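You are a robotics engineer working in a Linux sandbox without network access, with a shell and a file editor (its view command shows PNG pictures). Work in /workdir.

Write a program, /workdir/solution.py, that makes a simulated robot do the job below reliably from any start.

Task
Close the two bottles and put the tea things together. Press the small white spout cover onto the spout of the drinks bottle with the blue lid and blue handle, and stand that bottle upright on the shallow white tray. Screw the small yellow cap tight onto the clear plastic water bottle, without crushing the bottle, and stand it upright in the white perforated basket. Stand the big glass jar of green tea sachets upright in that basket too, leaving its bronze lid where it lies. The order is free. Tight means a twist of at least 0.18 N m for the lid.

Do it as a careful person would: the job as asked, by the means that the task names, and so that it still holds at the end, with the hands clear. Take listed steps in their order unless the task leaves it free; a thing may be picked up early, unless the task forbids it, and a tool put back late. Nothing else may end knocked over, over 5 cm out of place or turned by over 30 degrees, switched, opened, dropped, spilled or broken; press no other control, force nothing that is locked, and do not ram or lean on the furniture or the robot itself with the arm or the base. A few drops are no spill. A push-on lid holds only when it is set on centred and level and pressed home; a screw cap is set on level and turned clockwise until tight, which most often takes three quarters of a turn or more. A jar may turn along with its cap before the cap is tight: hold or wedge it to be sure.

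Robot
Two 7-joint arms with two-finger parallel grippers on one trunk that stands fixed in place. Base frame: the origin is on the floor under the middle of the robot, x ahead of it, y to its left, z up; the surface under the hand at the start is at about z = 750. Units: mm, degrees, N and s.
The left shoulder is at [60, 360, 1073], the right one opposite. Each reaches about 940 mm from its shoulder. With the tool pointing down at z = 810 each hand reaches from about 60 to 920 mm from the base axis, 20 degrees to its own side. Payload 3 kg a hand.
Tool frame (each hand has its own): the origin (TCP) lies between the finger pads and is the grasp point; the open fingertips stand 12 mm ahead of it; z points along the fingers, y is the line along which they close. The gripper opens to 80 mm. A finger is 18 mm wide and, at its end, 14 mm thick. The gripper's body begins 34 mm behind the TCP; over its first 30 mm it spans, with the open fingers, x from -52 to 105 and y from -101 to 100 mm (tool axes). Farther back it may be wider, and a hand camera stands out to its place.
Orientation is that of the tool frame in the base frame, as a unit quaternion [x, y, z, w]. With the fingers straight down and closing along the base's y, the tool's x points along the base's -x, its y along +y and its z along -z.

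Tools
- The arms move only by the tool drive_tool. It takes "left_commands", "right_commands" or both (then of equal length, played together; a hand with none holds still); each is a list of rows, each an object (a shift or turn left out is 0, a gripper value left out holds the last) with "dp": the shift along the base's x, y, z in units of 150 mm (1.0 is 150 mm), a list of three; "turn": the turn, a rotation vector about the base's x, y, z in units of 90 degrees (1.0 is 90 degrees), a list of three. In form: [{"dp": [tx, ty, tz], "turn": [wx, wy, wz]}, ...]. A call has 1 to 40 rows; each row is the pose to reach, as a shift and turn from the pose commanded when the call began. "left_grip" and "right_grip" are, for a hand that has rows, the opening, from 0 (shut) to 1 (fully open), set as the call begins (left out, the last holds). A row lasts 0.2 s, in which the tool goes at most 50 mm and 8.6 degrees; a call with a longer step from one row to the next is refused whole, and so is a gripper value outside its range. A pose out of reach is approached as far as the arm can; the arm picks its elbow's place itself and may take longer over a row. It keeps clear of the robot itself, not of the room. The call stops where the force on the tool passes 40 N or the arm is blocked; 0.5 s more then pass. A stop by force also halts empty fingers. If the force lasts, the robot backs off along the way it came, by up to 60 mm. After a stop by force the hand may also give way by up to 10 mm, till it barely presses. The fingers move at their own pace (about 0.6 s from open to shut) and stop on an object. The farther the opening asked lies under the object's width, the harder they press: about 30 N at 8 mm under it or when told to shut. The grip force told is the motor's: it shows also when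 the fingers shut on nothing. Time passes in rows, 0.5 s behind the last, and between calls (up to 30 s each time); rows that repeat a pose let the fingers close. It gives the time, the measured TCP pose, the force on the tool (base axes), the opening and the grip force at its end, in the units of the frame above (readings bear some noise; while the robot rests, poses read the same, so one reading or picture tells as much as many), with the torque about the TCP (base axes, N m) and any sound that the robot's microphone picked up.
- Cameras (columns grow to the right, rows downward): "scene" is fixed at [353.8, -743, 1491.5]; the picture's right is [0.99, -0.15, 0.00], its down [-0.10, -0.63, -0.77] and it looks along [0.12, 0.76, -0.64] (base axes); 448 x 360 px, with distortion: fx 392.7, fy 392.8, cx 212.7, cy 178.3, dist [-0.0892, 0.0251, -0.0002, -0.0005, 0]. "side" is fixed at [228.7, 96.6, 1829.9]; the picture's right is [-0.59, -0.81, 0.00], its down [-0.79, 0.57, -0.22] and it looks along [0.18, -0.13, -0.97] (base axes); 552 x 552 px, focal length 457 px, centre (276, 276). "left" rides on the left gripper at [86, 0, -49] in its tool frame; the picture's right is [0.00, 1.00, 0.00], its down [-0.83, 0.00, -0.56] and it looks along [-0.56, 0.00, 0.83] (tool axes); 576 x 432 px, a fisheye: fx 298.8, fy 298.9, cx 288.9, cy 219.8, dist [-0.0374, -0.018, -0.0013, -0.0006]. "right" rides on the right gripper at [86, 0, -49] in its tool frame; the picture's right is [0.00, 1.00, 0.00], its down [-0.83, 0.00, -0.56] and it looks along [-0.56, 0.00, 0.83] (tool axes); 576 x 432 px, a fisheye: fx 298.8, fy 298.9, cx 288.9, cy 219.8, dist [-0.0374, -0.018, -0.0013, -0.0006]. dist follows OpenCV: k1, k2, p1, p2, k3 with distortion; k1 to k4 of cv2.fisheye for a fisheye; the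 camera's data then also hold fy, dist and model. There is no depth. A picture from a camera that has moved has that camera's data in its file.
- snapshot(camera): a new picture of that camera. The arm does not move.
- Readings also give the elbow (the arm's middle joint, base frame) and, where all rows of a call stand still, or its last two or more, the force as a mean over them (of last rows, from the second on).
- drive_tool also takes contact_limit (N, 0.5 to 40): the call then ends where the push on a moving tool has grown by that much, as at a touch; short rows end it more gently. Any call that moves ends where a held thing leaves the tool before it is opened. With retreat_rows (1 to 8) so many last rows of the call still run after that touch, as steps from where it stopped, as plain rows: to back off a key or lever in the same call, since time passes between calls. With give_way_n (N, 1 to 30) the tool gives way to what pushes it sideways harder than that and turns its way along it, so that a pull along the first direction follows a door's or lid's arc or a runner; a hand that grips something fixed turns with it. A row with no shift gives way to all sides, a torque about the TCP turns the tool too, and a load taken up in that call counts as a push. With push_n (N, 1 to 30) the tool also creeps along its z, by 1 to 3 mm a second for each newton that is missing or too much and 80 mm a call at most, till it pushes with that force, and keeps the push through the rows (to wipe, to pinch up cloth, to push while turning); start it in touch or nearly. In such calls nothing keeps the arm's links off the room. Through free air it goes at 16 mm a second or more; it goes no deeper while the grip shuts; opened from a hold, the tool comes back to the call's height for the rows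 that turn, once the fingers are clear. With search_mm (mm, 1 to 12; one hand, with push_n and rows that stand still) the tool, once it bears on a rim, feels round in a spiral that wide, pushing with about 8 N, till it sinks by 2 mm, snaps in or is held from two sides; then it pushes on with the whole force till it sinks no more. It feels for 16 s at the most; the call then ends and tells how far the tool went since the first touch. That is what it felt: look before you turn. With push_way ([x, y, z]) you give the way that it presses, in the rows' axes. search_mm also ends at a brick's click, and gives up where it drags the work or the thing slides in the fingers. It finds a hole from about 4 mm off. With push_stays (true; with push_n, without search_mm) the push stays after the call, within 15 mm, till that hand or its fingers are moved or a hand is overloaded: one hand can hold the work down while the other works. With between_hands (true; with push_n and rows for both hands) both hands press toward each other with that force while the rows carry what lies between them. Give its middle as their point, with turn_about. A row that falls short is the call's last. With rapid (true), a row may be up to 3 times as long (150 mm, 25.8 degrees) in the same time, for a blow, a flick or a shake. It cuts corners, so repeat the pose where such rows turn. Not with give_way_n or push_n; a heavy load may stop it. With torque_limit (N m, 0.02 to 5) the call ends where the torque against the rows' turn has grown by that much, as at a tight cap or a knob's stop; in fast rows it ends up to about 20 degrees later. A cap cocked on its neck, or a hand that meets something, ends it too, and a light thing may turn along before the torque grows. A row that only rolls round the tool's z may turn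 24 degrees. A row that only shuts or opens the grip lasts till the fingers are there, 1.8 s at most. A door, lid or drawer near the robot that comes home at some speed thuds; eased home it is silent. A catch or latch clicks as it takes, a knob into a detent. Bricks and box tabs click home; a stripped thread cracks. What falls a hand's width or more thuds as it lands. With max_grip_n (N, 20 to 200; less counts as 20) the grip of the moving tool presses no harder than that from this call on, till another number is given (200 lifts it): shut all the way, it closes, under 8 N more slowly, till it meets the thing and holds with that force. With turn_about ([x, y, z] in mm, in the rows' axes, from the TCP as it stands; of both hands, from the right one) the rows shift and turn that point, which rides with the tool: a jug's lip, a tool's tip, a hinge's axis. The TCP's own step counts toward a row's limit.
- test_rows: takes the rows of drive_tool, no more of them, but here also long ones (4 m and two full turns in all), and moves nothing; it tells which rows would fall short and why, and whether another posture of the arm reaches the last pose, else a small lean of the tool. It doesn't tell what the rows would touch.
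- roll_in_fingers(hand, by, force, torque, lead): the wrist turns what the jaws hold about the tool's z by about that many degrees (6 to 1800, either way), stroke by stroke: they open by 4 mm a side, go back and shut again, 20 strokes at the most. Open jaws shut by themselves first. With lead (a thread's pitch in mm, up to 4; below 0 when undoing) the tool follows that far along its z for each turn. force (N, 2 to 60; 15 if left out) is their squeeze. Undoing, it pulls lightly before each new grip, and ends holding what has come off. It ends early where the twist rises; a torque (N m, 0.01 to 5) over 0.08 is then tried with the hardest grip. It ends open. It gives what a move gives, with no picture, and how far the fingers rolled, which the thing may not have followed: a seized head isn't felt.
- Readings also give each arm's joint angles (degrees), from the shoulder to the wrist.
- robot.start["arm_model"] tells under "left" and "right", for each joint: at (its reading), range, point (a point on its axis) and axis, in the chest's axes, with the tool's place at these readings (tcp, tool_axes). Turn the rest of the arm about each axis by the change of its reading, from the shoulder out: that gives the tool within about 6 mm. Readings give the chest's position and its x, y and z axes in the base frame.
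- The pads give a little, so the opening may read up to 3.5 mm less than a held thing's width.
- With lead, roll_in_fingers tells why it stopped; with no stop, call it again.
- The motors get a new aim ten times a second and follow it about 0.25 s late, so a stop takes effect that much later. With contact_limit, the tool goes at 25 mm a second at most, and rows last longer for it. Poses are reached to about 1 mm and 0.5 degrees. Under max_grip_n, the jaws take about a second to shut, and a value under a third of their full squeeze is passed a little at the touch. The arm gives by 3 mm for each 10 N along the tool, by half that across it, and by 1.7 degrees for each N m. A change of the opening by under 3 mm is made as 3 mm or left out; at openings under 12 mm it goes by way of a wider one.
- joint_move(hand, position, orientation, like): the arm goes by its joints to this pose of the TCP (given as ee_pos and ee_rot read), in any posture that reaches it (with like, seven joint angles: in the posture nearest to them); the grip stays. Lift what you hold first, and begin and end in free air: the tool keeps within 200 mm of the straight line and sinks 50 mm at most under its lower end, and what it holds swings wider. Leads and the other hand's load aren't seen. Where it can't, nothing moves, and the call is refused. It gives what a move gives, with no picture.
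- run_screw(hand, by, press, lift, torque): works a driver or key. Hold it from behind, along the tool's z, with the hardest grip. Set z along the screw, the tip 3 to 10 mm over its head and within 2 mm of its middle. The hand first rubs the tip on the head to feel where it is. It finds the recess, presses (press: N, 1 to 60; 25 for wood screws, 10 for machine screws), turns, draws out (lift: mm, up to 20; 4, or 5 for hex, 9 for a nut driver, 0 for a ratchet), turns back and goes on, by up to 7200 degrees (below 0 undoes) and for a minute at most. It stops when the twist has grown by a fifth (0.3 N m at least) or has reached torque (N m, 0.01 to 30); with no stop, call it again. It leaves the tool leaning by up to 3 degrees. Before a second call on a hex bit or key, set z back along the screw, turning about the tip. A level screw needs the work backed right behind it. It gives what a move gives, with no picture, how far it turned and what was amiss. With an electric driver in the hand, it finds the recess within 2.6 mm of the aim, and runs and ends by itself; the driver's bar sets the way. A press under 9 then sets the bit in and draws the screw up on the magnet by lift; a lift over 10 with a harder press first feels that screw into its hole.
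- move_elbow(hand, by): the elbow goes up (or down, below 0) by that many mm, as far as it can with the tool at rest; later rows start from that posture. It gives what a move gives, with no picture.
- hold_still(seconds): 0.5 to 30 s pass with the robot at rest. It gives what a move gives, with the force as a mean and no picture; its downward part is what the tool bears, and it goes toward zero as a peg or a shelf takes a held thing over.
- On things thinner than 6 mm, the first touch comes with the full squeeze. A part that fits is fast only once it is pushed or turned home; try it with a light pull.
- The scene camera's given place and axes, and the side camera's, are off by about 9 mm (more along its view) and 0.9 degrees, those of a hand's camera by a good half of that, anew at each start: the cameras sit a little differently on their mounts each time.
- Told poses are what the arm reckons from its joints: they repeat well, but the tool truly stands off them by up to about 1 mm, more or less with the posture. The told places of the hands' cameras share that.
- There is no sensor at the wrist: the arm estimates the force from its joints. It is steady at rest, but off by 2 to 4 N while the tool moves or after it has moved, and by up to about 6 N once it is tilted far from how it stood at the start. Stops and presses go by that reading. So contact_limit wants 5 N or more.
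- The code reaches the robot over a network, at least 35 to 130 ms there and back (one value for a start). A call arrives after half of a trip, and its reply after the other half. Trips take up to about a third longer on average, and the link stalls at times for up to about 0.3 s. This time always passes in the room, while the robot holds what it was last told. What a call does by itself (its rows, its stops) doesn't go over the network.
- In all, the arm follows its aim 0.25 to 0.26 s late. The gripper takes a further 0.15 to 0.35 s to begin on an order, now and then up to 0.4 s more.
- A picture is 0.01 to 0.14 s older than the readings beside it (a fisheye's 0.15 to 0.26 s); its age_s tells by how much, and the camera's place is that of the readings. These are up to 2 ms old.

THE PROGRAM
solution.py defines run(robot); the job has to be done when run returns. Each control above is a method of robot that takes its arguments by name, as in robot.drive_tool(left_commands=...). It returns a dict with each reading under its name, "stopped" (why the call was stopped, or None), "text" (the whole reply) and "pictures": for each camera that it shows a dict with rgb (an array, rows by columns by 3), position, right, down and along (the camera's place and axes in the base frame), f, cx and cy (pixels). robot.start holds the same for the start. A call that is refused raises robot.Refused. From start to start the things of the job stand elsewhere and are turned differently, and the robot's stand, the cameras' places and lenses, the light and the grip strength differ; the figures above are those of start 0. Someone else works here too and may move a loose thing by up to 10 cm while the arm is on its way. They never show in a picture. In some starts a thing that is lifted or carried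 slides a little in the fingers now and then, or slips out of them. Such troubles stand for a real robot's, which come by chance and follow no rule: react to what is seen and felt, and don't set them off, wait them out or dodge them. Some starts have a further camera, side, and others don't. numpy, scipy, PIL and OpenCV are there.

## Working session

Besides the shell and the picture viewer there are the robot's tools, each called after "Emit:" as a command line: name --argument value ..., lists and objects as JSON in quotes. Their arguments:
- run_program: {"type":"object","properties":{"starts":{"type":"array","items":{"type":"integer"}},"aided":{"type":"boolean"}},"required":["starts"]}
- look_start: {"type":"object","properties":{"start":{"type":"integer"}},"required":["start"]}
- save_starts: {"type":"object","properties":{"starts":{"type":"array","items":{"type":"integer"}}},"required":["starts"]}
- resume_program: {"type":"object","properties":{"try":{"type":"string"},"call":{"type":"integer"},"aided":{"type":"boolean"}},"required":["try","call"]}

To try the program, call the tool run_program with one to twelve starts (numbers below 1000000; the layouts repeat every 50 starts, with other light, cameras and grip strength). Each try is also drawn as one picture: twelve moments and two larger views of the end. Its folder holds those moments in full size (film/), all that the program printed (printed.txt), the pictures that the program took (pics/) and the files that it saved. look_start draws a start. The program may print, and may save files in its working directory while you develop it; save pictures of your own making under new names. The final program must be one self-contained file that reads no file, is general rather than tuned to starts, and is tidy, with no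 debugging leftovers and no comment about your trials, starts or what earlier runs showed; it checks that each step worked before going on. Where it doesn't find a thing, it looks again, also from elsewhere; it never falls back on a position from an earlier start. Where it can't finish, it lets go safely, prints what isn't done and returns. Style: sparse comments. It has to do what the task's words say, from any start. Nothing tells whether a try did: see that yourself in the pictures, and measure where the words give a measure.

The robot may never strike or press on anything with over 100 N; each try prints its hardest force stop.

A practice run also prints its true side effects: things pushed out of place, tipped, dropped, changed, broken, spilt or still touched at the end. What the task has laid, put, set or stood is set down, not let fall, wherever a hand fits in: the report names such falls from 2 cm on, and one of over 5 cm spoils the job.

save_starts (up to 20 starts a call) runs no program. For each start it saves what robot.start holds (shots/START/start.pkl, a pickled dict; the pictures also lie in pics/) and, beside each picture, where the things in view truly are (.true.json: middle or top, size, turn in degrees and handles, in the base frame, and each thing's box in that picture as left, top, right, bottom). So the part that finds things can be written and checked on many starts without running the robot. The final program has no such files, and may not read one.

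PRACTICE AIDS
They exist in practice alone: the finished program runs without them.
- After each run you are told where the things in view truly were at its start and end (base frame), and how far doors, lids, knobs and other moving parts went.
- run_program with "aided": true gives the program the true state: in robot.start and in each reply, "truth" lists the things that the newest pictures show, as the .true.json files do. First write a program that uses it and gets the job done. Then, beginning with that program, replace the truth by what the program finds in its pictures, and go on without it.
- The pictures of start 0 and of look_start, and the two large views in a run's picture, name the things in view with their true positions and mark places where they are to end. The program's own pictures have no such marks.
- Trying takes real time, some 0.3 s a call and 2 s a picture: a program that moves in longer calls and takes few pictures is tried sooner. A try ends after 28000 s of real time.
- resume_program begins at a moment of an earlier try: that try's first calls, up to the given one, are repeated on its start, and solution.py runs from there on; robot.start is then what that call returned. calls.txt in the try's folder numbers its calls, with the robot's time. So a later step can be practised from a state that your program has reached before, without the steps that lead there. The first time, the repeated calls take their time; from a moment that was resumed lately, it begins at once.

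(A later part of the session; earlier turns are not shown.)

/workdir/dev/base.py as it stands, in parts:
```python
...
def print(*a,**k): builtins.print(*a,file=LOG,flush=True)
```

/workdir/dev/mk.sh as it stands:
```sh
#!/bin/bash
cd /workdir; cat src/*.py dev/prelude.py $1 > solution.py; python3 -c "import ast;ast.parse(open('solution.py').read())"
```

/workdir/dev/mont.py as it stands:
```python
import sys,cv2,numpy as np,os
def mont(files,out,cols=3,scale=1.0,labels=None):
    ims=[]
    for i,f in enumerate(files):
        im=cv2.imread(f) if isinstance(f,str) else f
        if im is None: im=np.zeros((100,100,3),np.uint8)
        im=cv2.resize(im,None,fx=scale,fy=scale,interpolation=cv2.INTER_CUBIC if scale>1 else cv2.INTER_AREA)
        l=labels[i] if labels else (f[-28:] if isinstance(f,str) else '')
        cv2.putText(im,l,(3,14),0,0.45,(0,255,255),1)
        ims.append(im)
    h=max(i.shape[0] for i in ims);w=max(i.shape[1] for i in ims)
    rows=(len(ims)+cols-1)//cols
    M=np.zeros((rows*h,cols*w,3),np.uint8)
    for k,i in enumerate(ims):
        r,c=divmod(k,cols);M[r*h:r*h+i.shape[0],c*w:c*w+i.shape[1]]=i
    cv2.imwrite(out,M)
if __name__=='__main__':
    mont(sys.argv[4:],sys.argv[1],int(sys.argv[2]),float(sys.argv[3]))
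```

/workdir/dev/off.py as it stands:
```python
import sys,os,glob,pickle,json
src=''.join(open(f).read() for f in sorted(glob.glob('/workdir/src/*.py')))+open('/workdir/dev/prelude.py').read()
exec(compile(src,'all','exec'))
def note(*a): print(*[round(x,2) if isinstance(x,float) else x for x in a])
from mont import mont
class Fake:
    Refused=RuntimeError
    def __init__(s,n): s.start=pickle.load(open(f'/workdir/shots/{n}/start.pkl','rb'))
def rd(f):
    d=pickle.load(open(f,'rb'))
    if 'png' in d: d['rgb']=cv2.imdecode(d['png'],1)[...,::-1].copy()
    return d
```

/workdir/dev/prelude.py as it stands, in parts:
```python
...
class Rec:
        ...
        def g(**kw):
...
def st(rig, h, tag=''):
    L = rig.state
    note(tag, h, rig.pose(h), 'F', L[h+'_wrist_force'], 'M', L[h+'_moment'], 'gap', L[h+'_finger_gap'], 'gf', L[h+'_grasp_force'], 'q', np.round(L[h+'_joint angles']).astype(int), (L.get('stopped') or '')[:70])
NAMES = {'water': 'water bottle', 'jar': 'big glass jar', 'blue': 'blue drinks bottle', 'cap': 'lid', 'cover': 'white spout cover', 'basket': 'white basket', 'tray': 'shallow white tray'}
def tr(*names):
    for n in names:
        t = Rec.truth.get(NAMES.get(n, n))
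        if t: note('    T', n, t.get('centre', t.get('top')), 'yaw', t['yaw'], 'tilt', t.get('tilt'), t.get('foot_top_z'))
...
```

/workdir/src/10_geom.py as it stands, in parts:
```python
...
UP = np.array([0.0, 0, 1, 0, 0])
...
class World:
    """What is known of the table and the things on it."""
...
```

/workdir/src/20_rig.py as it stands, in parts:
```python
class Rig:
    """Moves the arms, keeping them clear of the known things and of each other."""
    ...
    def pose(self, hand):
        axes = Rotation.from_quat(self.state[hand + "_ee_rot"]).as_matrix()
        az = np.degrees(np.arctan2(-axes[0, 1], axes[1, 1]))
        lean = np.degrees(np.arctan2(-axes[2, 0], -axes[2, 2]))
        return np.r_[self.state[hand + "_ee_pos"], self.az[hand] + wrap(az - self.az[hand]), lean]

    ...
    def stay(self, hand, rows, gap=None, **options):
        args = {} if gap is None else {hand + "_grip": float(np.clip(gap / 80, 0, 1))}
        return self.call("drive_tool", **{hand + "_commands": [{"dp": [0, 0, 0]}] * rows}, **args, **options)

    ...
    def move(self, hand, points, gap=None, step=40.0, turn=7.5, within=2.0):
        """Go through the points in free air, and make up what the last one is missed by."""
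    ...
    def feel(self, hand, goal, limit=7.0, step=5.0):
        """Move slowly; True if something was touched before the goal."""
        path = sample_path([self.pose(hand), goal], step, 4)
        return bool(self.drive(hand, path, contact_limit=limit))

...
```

```bash
cd /workdir && python3 - <<'E'
import sys; sys.path.insert(0,'dev')
from off import *
d=rd('runs/010_start0/v006_left_.pkl')
for t in d['truth']:
    if t['name'] in('lid','water bottle'): print(t)
E
cat runs/010_start0/calls.txt | tail -9 | cut -c1-200
cat > dev/e9.py <<'E'
def run(robot):
    raw=robot; robot=Rec(robot)
    snap=lambda c: robot.snapshot(camera=c)
    def S(r,tag,pic=True):
        h='left'; note(tag,r[h+'_ee_pos'],'az',round(float(Rotation.from_quat(r[h+'_ee_rot']).as_euler('zyx',degrees=True)[0]),1),'F',r[h+'_wrist_force'],'M',r[h+'_moment'],'gap',r[h+'_finger_gap'],r['left_grasp_force'],'| R',r['right_moment'],r['right_finger_gap'],(r['stopped'] or '')[:60],[l for l in r['text'].split('\n') if 'heard' in l]); 
        if pic: snap('left'); note('     ',[(n,Rec.truth[NAMES[n]]['yaw']) for n in('water','cap')])
    still=[{'dp':[0,0,0]}]
    S(robot.drive_tool(left_commands=still*6),'free',0)
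    S(robot.drive_tool(left_commands=still*6,left_grip=0,max_grip_n=200),'shut')
    for k in range(10):
        S(robot.drive_tool(left_commands=[{'turn':[0,0,-2/90]}]+[{'turn':[0,0,-4/90]}]*6),f'turn{k}')
    S(robot.drive_tool(left_commands=still*6,left_grip=0.6),'open')
E
dev/mk.sh dev/e9.py
```

```text
{'name': 'water bottle', 'centre': [469.0, 291.0, 857.0], 'size': [64.0, 64.0, 213.0], 'yaw': -75.0, 'tilt': 0, 'foot_top_z': [750.0, 963.0]}
{'name': 'lid', 'centre': [469.0, 291.0, 960.0], 'size': [32.0, 32.0, 13.0], 'yaw': -91.0, 'tilt': 0, 'foot_top_z': [954.0, 967.0]}
23 53.7 s snapshot
24 53.8 s snapshot
25 55.9 s drive_tool
26 56.0 s snapshot
27 57.8 s drive_tool
28 57.9 s snapshot
29 93.3 s roll_in_fingers
30 93.4 s snapshot
31 93.5 s snapshot
```

View /workdir/view/a.png

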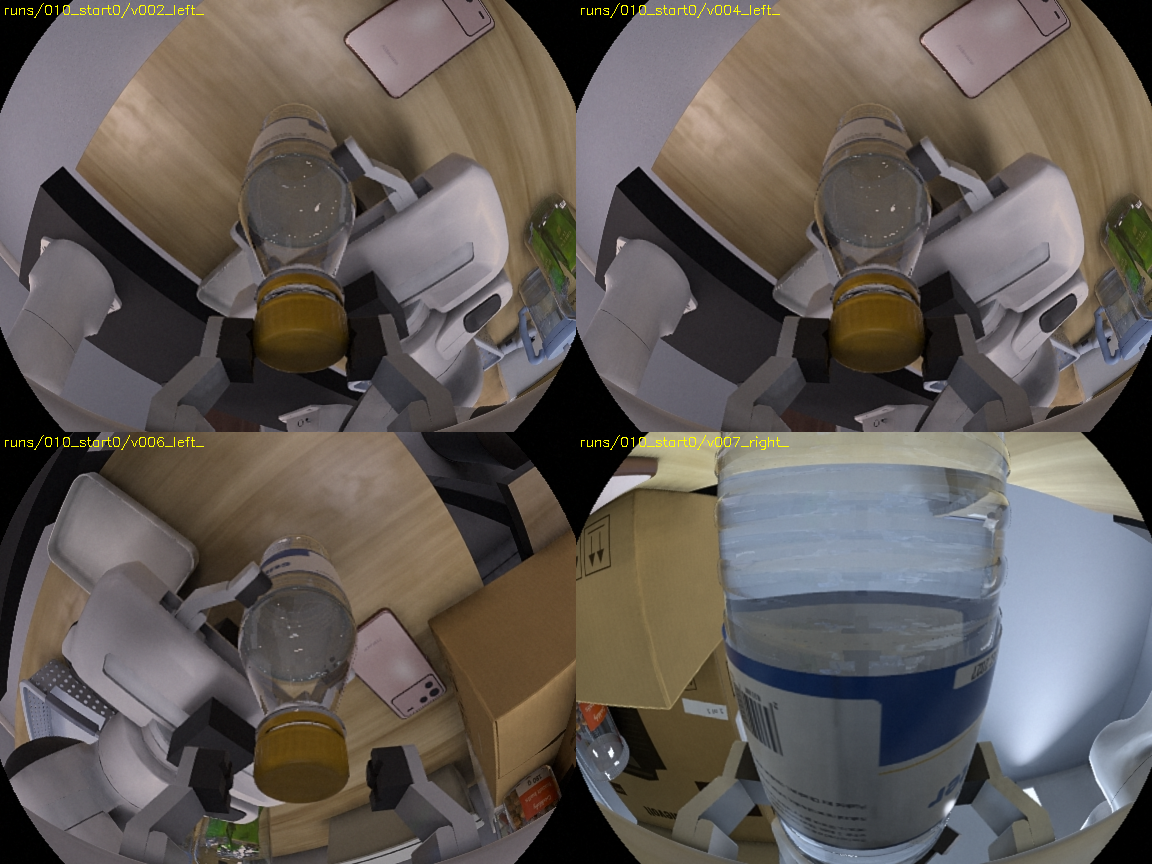

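Emit:
resume_program --try "010_start0" --call 31 --aided true

```text
start 0: the program ran to its end; ended at 121 s after 25 calls; force stops 0; side effects: spare water is still touched; picture: runs/011_start0/film.png
truly, at the start (base frame, mm): blue bottle lid middle [664.0, -179.0, 920.0], turned -168.0 degrees; water bottle middle [823.0, -7.0, 856.0], turned -68.0 degrees; blue drinks bottle middle [645.0, -182.0, 831.0], turned -168.0 degrees; shallow white tray middle [326.0, 175.0, 761.0], turned 6.0 degrees; white basket top [425.0, -151.0, 753.0], turned -76.0 degrees; big glass jar middle [705.0, -38.0, 850.0], turned -90.0 degrees; green bag of rice crackers middle [746.0, -520.0, 1145.0], turned -88.0 degrees; controller thumb stick middle [638.0, -380.0, 802.0], turned to 0.0 degrees (shut 0.0, open 22.0); controller grip button middle [579.0, -368.0, 770.0], slid to -0.0 (shut 0.0, open 3.0); game controller middle [589.0, -374.0, 773.0], turned -88.0 degrees; biscuit tub lid middle [817.0, 389.0, 1025.0], turned -90.0 degrees; white plastic basket middle [425.0, -151.0, 790.0], turned -76.0 degrees; tea sachet middle [673.0, -43.0, 822.0], turned -79.0 degrees; tea sachet middle [716.0, -67.0, 818.0], turned 31.0 degrees; big parcel middle [749.0, -595.0, 1015.0], turned -93.0 degrees; tea sachet middle [701.0, -44.0, 821.0], turned 79.0 degrees
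truly, at the end (base frame, mm): blue bottle lid middle [664.0, -179.0, 920.0], turned -168.0 degrees; water bottle middle [469.0, 291.0, 857.0], turned -75.0 degrees; blue drinks bottle middle [645.0, -182.0, 831.0], turned -168.0 degrees; shallow white tray middle [326.0, 175.0, 761.0], turned 6.0 degrees; white basket top [425.0, -151.0, 753.0], turned -76.0 degrees; big glass jar middle [705.0, -38.0, 850.0], turned -90.0 degrees; lid middle [469.0, 291.0, 960.0], turned -92.0 degrees; pink phone middle [639.0, 301.0, 755.0], turned -87.0 degrees; white spout cover middle [540.0, 40.0, 765.0], turned -90.0 degrees; biscuit tub middle [817.0, 389.0, 966.0], turned -90.0 degrees; biscuit tub lid middle [817.0, 389.0, 1025.0], turned -90.0 degrees; low brown carton middle [741.0, 533.0, 826.0], turned -96.0 degrees; tea sachet middle [662.0, -27.0, 819.0], turned 79.0 degrees; tea sachet middle [698.0, -6.0, 818.0], turned -154.0 degrees; tea sachet middle [673.0, -43.0, 822.0], turned -79.0 degrees; tea sachet middle [701.0, -44.0, 821.0], turned 79.0 degrees
truly, parts that move: controller thumb stick turns from 0 (shut) to 22 (open) degrees: 0 at the start, 0 to 0 on the way, 0 at the end; controller grip button slides from 0 (shut) to 3 (open) mm: -0 at the start, -0 to -0 on the way, -0 at the end; phone side key slides from 0 (shut) to 1 (open) mm: -0 at the start, -0 to -0 on the way, -0 at the end
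```

```bash
cd /workdir && cut -c1-300 runs/011_start0/log.txt
```

```text
[1|95] free [469.2, 290.2, 968.0] az -139.3 F [0.3, 0.9, 0.8] M [-0.29, -0.09, 0.13] gap 47.7 0.1 | R [-0.25, 0.07, 0.19] 60.1  []
[2|98] shut [469.2, 290.2, 968.0] az -139.3 F [0.4, 0.9, 1.0] M [-0.28, -0.09, 0.13] gap 30.6 29.7 | R [-0.13, 0.03, 0.21] 60.1  []
[3|98]       [('water', -75.0), ('cap', -91.0)]
[4|100] turn0 [469.2, 290.5, 968.0] az -136.2 F [-0.7, 0.7, -0.6] M [-0.42, 0.14, 0.63] gap 30.6 30.0 | R [-0.17, 0.07, -0.31] 60.1  []
[5|100]       [('water', -76.0), ('cap', -93.0)]
[6|102] turn1 [469.1, 290.5, 968.0] az -132.1 F [-0.4, 0.7, 0.3] M [-0.24, -0.08, 0.66] gap 30.8 29.8 | R [-0.13, 0.05, -0.35] 60.1  []
[7|102]       [('water', -76.0), ('cap', -93.0)]
[8|104] turn2 [468.8, 290.8, 968.0] az -128.2 F [-0.4, 0.1, 0.9] M [-0.01, 0.02, 0.63] gap 30.8 29.9 | R [-0.13, 0.06, -0.31] 60.1  []
[9|104]       [('water', -76.0), ('cap', -93.0)]
[10|106] turn3 [469.0, 290.5, 968.1] az -124.2 F [0.2, 0.1, 0.6] M [-0.14, 0.02, 0.47] gap 30.8 30.3 | R [-0.15, 0.05, -0.27] 60.1  []
[11|106]       [('water', -76.0), ('cap', -93.0)]
[12|108] turn4 [469.0, 290.6, 968.1] az -119.7 F [0.0, 1.7, -0.2] M [-0.22, 0.04, 0.19] gap 30.8 29.9 | R [-0.13, 0.12, -0.19] 60.1  []
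[13|108]       [('water', -76.0), ('cap', -93.0)]
[14|110] turn5 [468.8, 290.8, 968.1] az -115.8 F [0.0, 0.9, 0.2] M [-0.16, 0.01, 0.22] gap 30.6 29.8 | R [-0.13, 0.06, -0.16] 60.1  []
[15|110]       [('water', -76.0), ('cap', -93.0)]
[16|113] turn6 [468.7, 290.6, 968.2] az -112.2 F [-0.4, 2.6, 1.5] M [-0.06, -0.17, 0.3] gap 30.6 30.1 | R [0.02, 0.06, -0.33] 60.1  []
[17|113]       [('water', -76.0), ('cap', -93.0)]
[18|115] turn7 [469.0, 290.7, 968.1] az -108.1 F [-0.5, 0.1, -0.5] M [-0.33, 0.27, 0.51] gap 30.6 29.9 | R [-0.15, 0.09, -0.29] 60.1  []
[19|115]       [('water', -76.0), ('cap', -93.0)]
[20|117] turn8 [469.0, 290.3, 968.1] az -104.1 F [0.7, 0.4, -1.2] M [-0.22, -0.01, 0.37] gap 30.8 29.9 | R [-0.14, 0.06, -0.36] 60.1  []
[21|117]       [('water', -76.0), ('cap', -93.0)]
[22|119] turn9 [469.0, 290.4, 968.1] az -100.1 F [0.9, -0.2, 1.6] M [-0.19, -0.08, 0.36] gap 30.8 29.8 | R [-0.25, 0.06, -0.29] 60.1  []
[23|119]       [('water', -76.0), ('cap', -93.0)]
[24|121] open [469.0, 290.4, 968.1] az -99.1 F [0.8, 0.3, 0.8] M [-0.23, -0.05, -0.05] gap 47.7 0.1 | R [-0.14, 0.11, 0.04] 60.1  []
[25|121]       [('water', -75.0), ('cap', -92.0)]
```

```bash
cd /workdir && cat > dev/e10.py <<'E'
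def run(robot):
    raw=robot; robot=Rec(robot); w=World(); rig=Rig(robot,w); rig.az['left']=-130
    snap=lambda c: robot.snapshot(camera=c)
    h='left'; g=rig.pose(h); g[:2]=469,290; g[4]=0
    for off in((1.5,0),(0,-2.5),(-3.5,0),(3,4)):
        p=g+np.r_[off,0,0,0]; rig.move(h,p,within=0.5); rig.feel(h,p-UP*20,5,2); st(rig,h,f'touch{off}'); snap(h); tr('water','cap')
        if rig.pose(h)[2]>974:
            r=rig.stay(h,5,push_n=8,search_mm=6); st(rig,h,'search'); note([l for l in r['text'].split('\n') if not l.startswith(('left_','right_','chest','t:'))],[k for k in r if not k.startswith(('left_','right_'))]); snap(h); tr('water','cap')
        rig.move(h,rig.pose(h)+UP*12); st(rig,h,'up')
E
dev/mk.sh dev/e10.py
```

```text
(no output)
```

Emit:
resume_program --try "009_start0" --call 24 --aided true

```text
start 0: the program ran to its end; ended at 118 s after 34 calls; force stops 0; side effects: spare water is still touched; spare water/cap is still touched; picture: runs/012_start0/film.png
truly, at the start (base frame, mm): blue bottle lid middle [664.0, -179.0, 920.0], turned -168.0 degrees; water bottle middle [823.0, -7.0, 856.0], turned -68.0 degrees; blue drinks bottle middle [645.0, -182.0, 831.0], turned -168.0 degrees; shallow white tray middle [326.0, 175.0, 761.0], turned 6.0 degrees; white basket top [425.0, -151.0, 753.0], turned -76.0 degrees; big glass jar middle [705.0, -38.0, 850.0], turned -90.0 degrees; green bag of rice crackers middle [746.0, -520.0, 1145.0], turned -88.0 degrees; controller thumb stick middle [638.0, -380.0, 802.0], turned to 0.0 degrees (shut 0.0, open 22.0); controller grip button middle [579.0, -368.0, 770.0], slid to -0.0 (shut 0.0, open 3.0); game controller middle [589.0, -374.0, 773.0], turned -88.0 degrees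; biscuit tub lid middle [817.0, 389.0, 1025.0], turned -90.0 degrees; white plastic basket middle [425.0, -151.0, 790.0], turned -76.0 degrees; tea sachet middle [673.0, -43.0, 822.0], turned -79.0 degrees; tea sachet middle [716.0, -67.0, 818.0], turned 31.0 degrees; big parcel middle [749.0, -595.0, 1015.0], turned -93.0 degrees; tea sachet middle [701.0, -44.0, 821.0], turned 79.0 degrees
truly, at the end (base frame, mm): blue bottle lid middle [664.0, -179.0, 920.0], turned -168.0 degrees; water bottle middle [470.0, 290.0, 857.0], turned -73.0 degrees; blue drinks bottle middle [645.0, -182.0, 831.0], turned -168.0 degrees; shallow white tray middle [326.0, 175.0, 761.0], turned 6.0 degrees; white basket top [425.0, -151.0, 753.0], turned -76.0 degrees; big glass jar middle [705.0, -38.0, 850.0], turned -90.0 degrees; lid middle [472.0, 292.0, 978.0], turned -179.0 degrees; pink phone middle [639.0, 301.0, 755.0], turned -87.0 degrees; phone side key middle [649.0, 341.0, 754.0], slid to -0.0 (shut 0.0, open 1.0); white spout cover middle [540.0, 40.0, 765.0], turned -90.0 degrees; biscuit tub middle [817.0, 389.0, 966.0], turned -90.0 degrees; biscuit tub lid middle [817.0, 389.0, 1025.0], turned -90.0 degrees; low brown carton middle [741.0, 533.0, 826.0], turned -96.0 degrees; tea sachet middle [662.0, -27.0, 819.0], turned 79.0 degrees; tea sachet middle [698.0, -6.0, 818.0], turned -154.0 degrees; tea sachet middle [673.0, -43.0, 822.0], turned -79.0 degrees
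truly, parts that move: controller thumb stick turns from 0 (shut) to 22 (open) degrees: 0 at the start, 0 to 0 on the way, 0 at the end; controller grip button slides from 0 (shut) to 3 (open) mm: -0 at the start, -0 to -0 on the way, -0 at the end; phone side key slides from 0 (shut) to 1 (open) mm: -0 at the start, -0 to -0 on the way, -0 at the end
```

```bash
cd /workdir && cut -c1-400 runs/012_start0/log.txt
```

```text
[4|58] touch(1.5, 0) left [ 470.7  289.9  977.4 -129.9    0.2] F [0.1, 0.9, 1.0] M [-0.19, -0.09, 0.23] gap 30.8 gf 29.9 q [   3  -15    7  150    3   45 -122] stopped in row 5 (left hand): the force on the tool changed by as much
[5|58]     T water [469.0, 290.0, 857.0] yaw -68.0 tilt 0 [750.0, 963.0]
[5|58]     T cap [471.0, 290.0, 969.0] yaw -175.0 tilt 0 [963.0, 976.0]
[6|65] search left [ 468.   290.2  970.9 -129.9    0.2] F [1.0, 1.7, 1.5] M [-0.42, -0.03, 0.09] gap 30.6 gf 29.1 q [   3  -14    7  151    3   44 -122] stopped in row 5 (left hand): it sank and bears again, or is held from
[6|65] ["left joints allow a turn about the tool's z of: [90.0, -280.0]", 'the left tool went since the first touch: [-2.9, 0.0, -6.3]', 'stopped in row 5 (left hand): it sank and bears again, or is held from two sides; the commanded pose is now the measured one'] ['stopped', 'text', 't', "left joints allow a turn about the tool's z of", 'the left tool went since the first touch', 'chest position'
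[7|65]     T water [469.0, 290.0, 857.0] yaw -68.0 tilt 0 [750.0, 963.0]
[7|65]     T cap [469.0, 290.0, 963.0] yaw -176.0 tilt 0 [956.0, 970.0]
[8|66] up left [ 468.6  289.7  983.2 -129.9    0.2] F [0.8, -0.7, 0.3] M [-0.09, 0.09, -0.16] gap 30.6 gf 30.0 q [   3  -16    7  150    3   46 -122] 
[13|72] touch(0, -2.5) left [ 468.8  287.8  977.4 -129.9   -0.1] F [0.4, 0.1, 2.6] M [-0.08, 0.05, -0.02] gap 30.6 gf 30.0 q [   3  -15    7  150    2   45 -121] stopped in row 5 (left hand): the force on the tool changed by as much
[14|72]     T water [469.0, 291.0, 857.0] yaw -69.0 tilt 0 [750.0, 963.0]
[14|72]     T cap [470.0, 288.0, 970.0] yaw -176.0 tilt 1 [963.0, 976.0]
[15|79] search left [ 469.   290.3  970.9 -130.1   -0. ] F [0.0, -0.1, 0.9] M [0.03, -0.13, 0.16] gap 30.6 gf 30.1 q [   3  -14    6  150    2   44 -122] stopped in row 5 (left hand): it sank and bears again, or is held from
[15|79] ["left joints allow a turn about the tool's z of: [90.0, -280.0]", 'the left tool went since the first touch: [-0.2, 2.6, -6.4]', 'stopped in row 5 (left hand): it sank and bears again, or is held from two sides; the commanded pose is now the measured one'] ['stopped', 'text', 't', "left joints allow a turn about the tool's z of", 'the left tool went since the first touch', 'chest position
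[16|79]     T water [469.0, 291.0, 857.0] yaw -69.0 tilt 0 [750.0, 963.0]
[16|79]     T cap [469.0, 291.0, 963.0] yaw -176.0 tilt 0 [956.0, 970.0]
[17|80] up left [ 469.3  290.7  983.7 -130.1    0.3] F [0.4, -1.1, 0.8] M [-0.18, 0.02, -0.11] gap 30.6 gf 30.3 q [   4  -16    6  150    2   46 -122] 
[20|84] touch(-3.5, 0) left [ 465.5  290.   977.5 -129.7   -0.2] F [0.1, 0.6, -0.3] M [-0.13, -0.05, -0.03] gap 30.6 gf 29.6 q [   4  -16    6  151    2   44 -122] stopped in row 5 (left hand): the force on the tool changed by as much
[21|84]     T water [469.0, 290.0, 857.0] yaw -69.0 tilt 0 [750.0, 963.0]
[21|84]     T cap [466.0, 290.0, 969.0] yaw -175.0 tilt 1 [963.0, 976.0]
[22|91] search left [ 469.6  289.2  971.2 -129.8    0.1] F [-0.7, 1.4, 1.6] M [-0.37, -0.06, 0.12] gap 30.6 gf 29.7 q [   4  -14    6  150    2   44 -121] stopped in row 5 (left hand): it sank and bears again, or is held from
[22|91] ["left joints allow a turn about the tool's z of: [90.0, -280.0]", 'the left tool went since the first touch: [3.5, -0.4, -6.4]', 'stopped in row 5 (left hand): it sank and bears again, or is held from two sides; the commanded pose is now the measured one'] ['stopped', 'text', 't', "left joints allow a turn about the tool's z of", 'the left tool went since the first touch', 'chest position
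[23|91]     T water [470.0, 290.0, 857.0] yaw -70.0 tilt 0 [750.0, 963.0]
[23|91]     T cap [470.0, 290.0, 963.0] yaw -175.0 tilt 0 [956.0, 970.0]
[24|92] up left [ 469.3  289.3  983.2 -129.8    0.4] F [-0.1, 0.6, -0.5] M [-0.3, -0.14, -0.06] gap 30.6 gf 29.4 q [   4  -16    6  150    3   46 -122] 
[29|98] touch(3, 4) left [ 472.4  293.5  977.6 -129.8    0.3] F [0.6, 1.3, 0.2] M [-0.42, 0.04, 0.24] gap 30.6 gf 30.0 q [   4  -14    5  150    2   45 -122] stopped in row 4 (left hand): the force on the tool changed by as much
[30|98]     T water [470.0, 290.0, 857.0] yaw -71.0 tilt 0 [750.0, 963.0]
[30|98]     T cap [473.0, 294.0, 970.0] yaw -175.0 tilt 0 [963.0, 976.0]
[31|115] search left [ 472.2  292.4  973.7 -131.2    0.9] F [-1.4, 1.7, 6.8] M [-0.59, 0.1, -0.07] gap 30.6 gf 29.7 q [   5  -14    4  150    3   44 -124] 
[31|115] ["left joints allow a turn about the tool's z of: [90.0, -280.0]", 'the left tool went since the first touch: [-0.4, -0.9, -3.8]'] ['stopped', 'text', 't', "left joints allow a turn about the tool's z of", 'the left tool went since the first touch', 'chest position', 'chest axes', 'truth', 'pictures']
[32|115]     T water [470.0, 290.0, 857.0] yaw -73.0 tilt 0 [750.0, 963.0]
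[32|115]     T cap [472.0, 292.0, 966.0] yaw -179.0 tilt 15 [954.0, 978.0]
[34|118] up left [ 472.1  292.3  986.  -131.2    1.1] F [1.3, -0.5, 0.1] M [-0.16, 0.0, -0.02] gap 30.6 gf 29.7 q [   5  -15    4  149    2   47 -124] 
```

```bash
cd /workdir && sed -n 8,16p runs/008_start0/calls.txt; cat > dev/e11.py <<'E'
def run(robot):
    raw=robot; robot=Rec(robot); w=World(); rig=Rig(robot,w)
    snap=lambda c: robot.snapshot(camera=c)
    h='right'; g=rig.pose(h); g[:2]=661.4,-171.1; g[2]=973; g[3:]=0
    for off in((0,0),(1,0),(-1,0),(0,1),(0,-1),(2,0),(-2,0),(0,2),(0,-2),(3,0),(0,-3),(-4,0),(0,4)):
        p=g+np.r_[off,0,0,0]; rig.move(h,p,within=0.4); rig.feel(h,p-UP*18,5,2); st(rig,h,f'touch{off}'); snap(h); tr('blue bottle lid','cover')
        if off in((3,0),(0,4)):
            r=rig.stay(h,5,push_n=6,search_mm=5); st(rig,h,'search'); snap(h); tr('blue bottle lid','cover')
        rig.move(h,np.r_[rig.pose(h)[:2],g[2:]])
E
dev/mk.sh dev/e11.py
```

```text
8 12.6 s drive_tool
9 16.1 s drive_tool
10 16.2 s snapshot
11 17.4 s drive_tool
12 17.5 s snapshot
13 19.9 s drive_tool
14 20.0 s snapshot
15 22.2 s drive_tool
16 24.4 s drive_tool
```

Emit:
resume_program --try "008_start0" --call 12 --aided true

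```text
start 0: the program ran to its end; ended at 133 s after 92 calls; force stops 0; side effects: spout cover is still touched; picture: runs/013_start0/film.png
truly, at the start (base frame, mm): blue bottle lid middle [664.0, -179.0, 920.0], turned -168.0 degrees; water bottle middle [823.0, -7.0, 856.0], turned -68.0 degrees; blue drinks bottle middle [645.0, -182.0, 831.0], turned -168.0 degrees; shallow white tray middle [326.0, 175.0, 761.0], turned 6.0 degrees; white basket top [425.0, -151.0, 753.0], turned -76.0 degrees; big glass jar middle [705.0, -38.0, 850.0], turned -90.0 degrees; green bag of rice crackers middle [746.0, -520.0, 1145.0], turned -88.0 degrees; controller thumb stick middle [638.0, -380.0, 802.0], turned to 0.0 degrees (shut 0.0, open 22.0); controller grip button middle [579.0, -368.0, 770.0], slid to -0.0 (shut 0.0, open 3.0); game controller middle [589.0, -374.0, 773.0], turned -88.0 degrees; biscuit tub lid middle [817.0, 389.0, 1025.0], turned -90.0 degrees; white plastic basket middle [425.0, -151.0, 790.0], turned -76.0 degrees; tea sachet middle [673.0, -43.0, 822.0], turned -79.0 degrees; tea sachet middle [716.0, -67.0, 818.0], turned 31.0 degrees; big parcel middle [749.0, -595.0, 1015.0], turned -93.0 degrees; tea sachet middle [701.0, -44.0, 821.0], turned 79.0 degrees
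truly, at the end (base frame, mm): blue bottle lid middle [665.0, -179.0, 920.0], turned -168.0 degrees; water bottle middle [823.0, -7.0, 856.0], turned -68.0 degrees; blue drinks bottle middle [646.0, -182.0, 831.0], turned -168.0 degrees; shallow white tray middle [326.0, 175.0, 761.0], turned 6.0 degrees; white basket top [425.0, -151.0, 753.0], turned -76.0 degrees; big glass jar middle [705.0, -38.0, 850.0], turned -90.0 degrees; white spout cover middle [658.0, -171.0, 964.0], turned -89.0 degrees; tea sachet middle [716.0, -67.0, 818.0], turned 31.0 degrees; tea sachet middle [673.0, -43.0, 822.0], turned -79.0 degrees; tea sachet middle [701.0, -44.0, 821.0], turned 79.0 degrees; tea sachet middle [728.0, -47.0, 819.0], turned 25.0 degrees; tea sachet middle [662.0, -27.0, 819.0], turned 79.0 degrees; tea sachet middle [725.0, -35.0, 817.0], turned 34.0 degrees; tea sachet middle [698.0, -6.0, 818.0], turned -154.0 degrees; controller menu button middle [630.0, -359.0, 796.0], slid to -0.0 (shut 0.0, open 1.0); bronze jar lid middle [820.0, -200.0, 760.0], turned -90.0 degrees
truly, parts that move: controller thumb stick turns from 0 (shut) to 22 (open) degrees: 0 at the start, 0 to 0 on the way, 0 at the end; controller grip button slides from 0 (shut) to 3 (open) mm: -0 at the start, -0 to -0 on the way, -0 at the end; controller menu button slides from 0 (shut) to 1 (open) mm: -0 at the start, -0 to -0 on the way, -0 at the end
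```

```bash
cd /workdir && cut -c1-110 runs/013_start0/log.txt
```

```text
[5|24] touch(0, 0) right [ 661.5 -171.5  955.1    0.    -0. ] F [0.5, 0.3, 1.5] M [0.0, 0.13, 0.08] gap 23.1 g
[6|24]     T blue bottle lid [664.0, -179.0, 920.0] yaw -168.0 tilt 0 [897.0, 943.0]
[6|24]     T cover [661.0, -171.0, 946.0] yaw -90.0 tilt 0 [930.0, 961.0]
[12|32] touch(1, 0) right [ 662.2 -171.1  954.6    0.    -0. ] F [-0.7, 0.4, 1.2] M [-0.04, 0.1, 0.2] gap 23.1
[13|32]     T blue bottle lid [664.0, -179.0, 920.0] yaw -168.0 tilt 0 [897.0, 943.0]
[13|32]     T cover [662.0, -171.0, 945.0] yaw -90.0 tilt 0 [930.0, 961.0]
[19|39] touch(-1, 0) right [ 660.  -171.4  955.7    0.    -0. ] F [0.7, 0.4, 1.2] M [-0.13, 0.23, -0.06] gap 2
[20|39]     T blue bottle lid [664.0, -179.0, 920.0] yaw -168.0 tilt 0 [897.0, 943.0]
[20|39]     T cover [659.0, -171.0, 946.0] yaw -90.0 tilt 0 [931.0, 962.0]
[23|44] touch(0, 1) right [ 661.4 -169.8  955.1    0.    -0. ] F [-0.7, -0.8, 0.8] M [-0.07, 0.14, 0.06] gap 2
[24|44]     T blue bottle lid [664.0, -178.0, 920.0] yaw -168.0 tilt 0 [897.0, 944.0]
[24|44]     T cover [661.0, -170.0, 946.0] yaw -90.0 tilt 0 [930.0, 961.0]
[30|51] touch(0, -1) right [ 661.2 -172.1  955.     0.    -0. ] F [-0.7, 0.4, 1.7] M [-0.08, 0.07, 0.13] gap 2
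[31|51]     T blue bottle lid [664.0, -179.0, 920.0] yaw -168.0 tilt 0 [897.0, 943.0]
[31|51]     T cover [660.0, -172.0, 946.0] yaw -90.0 tilt 0 [930.0, 961.0]
[37|59] touch(2, 0) right [ 663.  -170.6  955.1    0.    -0. ] F [0.2, -1.4, 0.6] M [0.21, 0.09, 0.06] gap 23.
[38|59]     T blue bottle lid [665.0, -178.0, 920.0] yaw -168.0 tilt 0 [897.0, 944.0]
[38|59]     T cover [662.0, -170.0, 946.0] yaw -90.0 tilt 0 [930.0, 961.0]
[44|67] touch(-2, 0) right [ 659.  -171.5  954.3    0.    -0. ] F [1.2, -0.4, 0.0] M [0.17, 0.11, 0.06] gap 23
[45|67]     T blue bottle lid [664.0, -179.0, 920.0] yaw -168.0 tilt 0 [897.0, 944.0]
[45|67]     T cover [659.0, -172.0, 945.0] yaw -90.0 tilt 0 [930.0, 961.0]
[51|74] touch(0, 2) right [ 661.  -168.3  968.1    0.    -0. ] F [0.6, 1.6, 3.2] M [0.0, 0.24, -0.04] gap 23.1
[52|74]     T blue bottle lid [664.0, -179.0, 920.0] yaw -168.0 tilt 0 [897.0, 943.0]
[52|74]     T cover [660.0, -168.0, 959.0] yaw -90.0 tilt 0 [943.0, 974.0]
[58|82] touch(0, -2) right [ 661.5 -173.6  954.5    0.    -0. ] F [0.1, 0.8, 0.7] M [-0.1, 0.3, 0.11] gap 23.1
[59|82]     T blue bottle lid [664.0, -179.0, 920.0] yaw -168.0 tilt 0 [897.0, 943.0]
[59|82]     T cover [661.0, -173.0, 945.0] yaw -90.0 tilt 0 [929.0, 960.0]
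[64|87] touch(3, 0) right [ 664.  -171.2  967.6    0.    -0. ] F [0.2, 0.9, 1.3] M [-0.12, 0.12, 0.03] gap 23.
[65|87]     T blue bottle lid [664.0, -179.0, 920.0] yaw -168.0 tilt 0 [897.0, 943.0]
[65|87]     T cover [663.0, -171.0, 958.0] yaw -90.0 tilt 0 [943.0, 974.0]
[66|91] search right [ 663.7 -171.7  946.5    0.     0.3] F [-0.7, -1.5, 1.8] M [0.03, 0.28, -0.08] gap 23.1 g
[67|91]     T blue bottle lid [665.0, -178.0, 920.0] yaw -167.0 tilt 0 [897.0, 944.0]
[67|91]     T cover [663.0, -172.0, 937.0] yaw -89.0 tilt 3 [921.0, 953.0]
[73|99] touch(0, -3) right [ 661.6 -174.   954.9    0.     0.3] F [0.0, 0.0, 1.2] M [0.11, 0.22, 0.1] gap 23.1
[74|99]     T blue bottle lid [665.0, -179.0, 920.0] yaw -167.0 tilt 0 [897.0, 944.0]
[74|99]     T cover [660.0, -174.0, 945.0] yaw -89.0 tilt 3 [929.0, 961.0]
[80|106] touch(-4, 0) right [ 657.3 -171.   968.8    0.    -0.1] F [0.5, 0.2, 0.9] M [-0.05, 0.33, -0.05] gap 
[81|106]     T blue bottle lid [665.0, -179.0, 920.0] yaw -167.0 tilt 0 [897.0, 943.0]
[81|106]     T cover [656.0, -171.0, 959.0] yaw -89.0 tilt 3 [943.0, 975.0]
[87|113] touch(0, 4) right [ 661.3 -166.9  968.5    0.    -0. ] F [-1.3, 1.6, 2.6] M [-0.12, 0.01, -0.04] gap 
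[88|113]     T blue bottle lid [665.0, -179.0, 920.0] yaw -167.0 tilt 0 [897.0, 943.0]
[88|113]     T cover [660.0, -167.0, 959.0] yaw -89.0 tilt 3 [943.0, 975.0]
[89|130] search right [ 659.4 -171.5  969.4    0.1    0.3] F [1.5, 1.8, 5.8] M [0.05, 0.08, -0.02] gap 23.1 gf
[90|130]     T blue bottle lid [662.0, -182.0, 921.0] yaw -168.0 tilt 1 [897.0, 946.0]
[90|130]     T cover [658.0, -172.0, 960.0] yaw -88.0 tilt 2 [944.0, 976.0]
```

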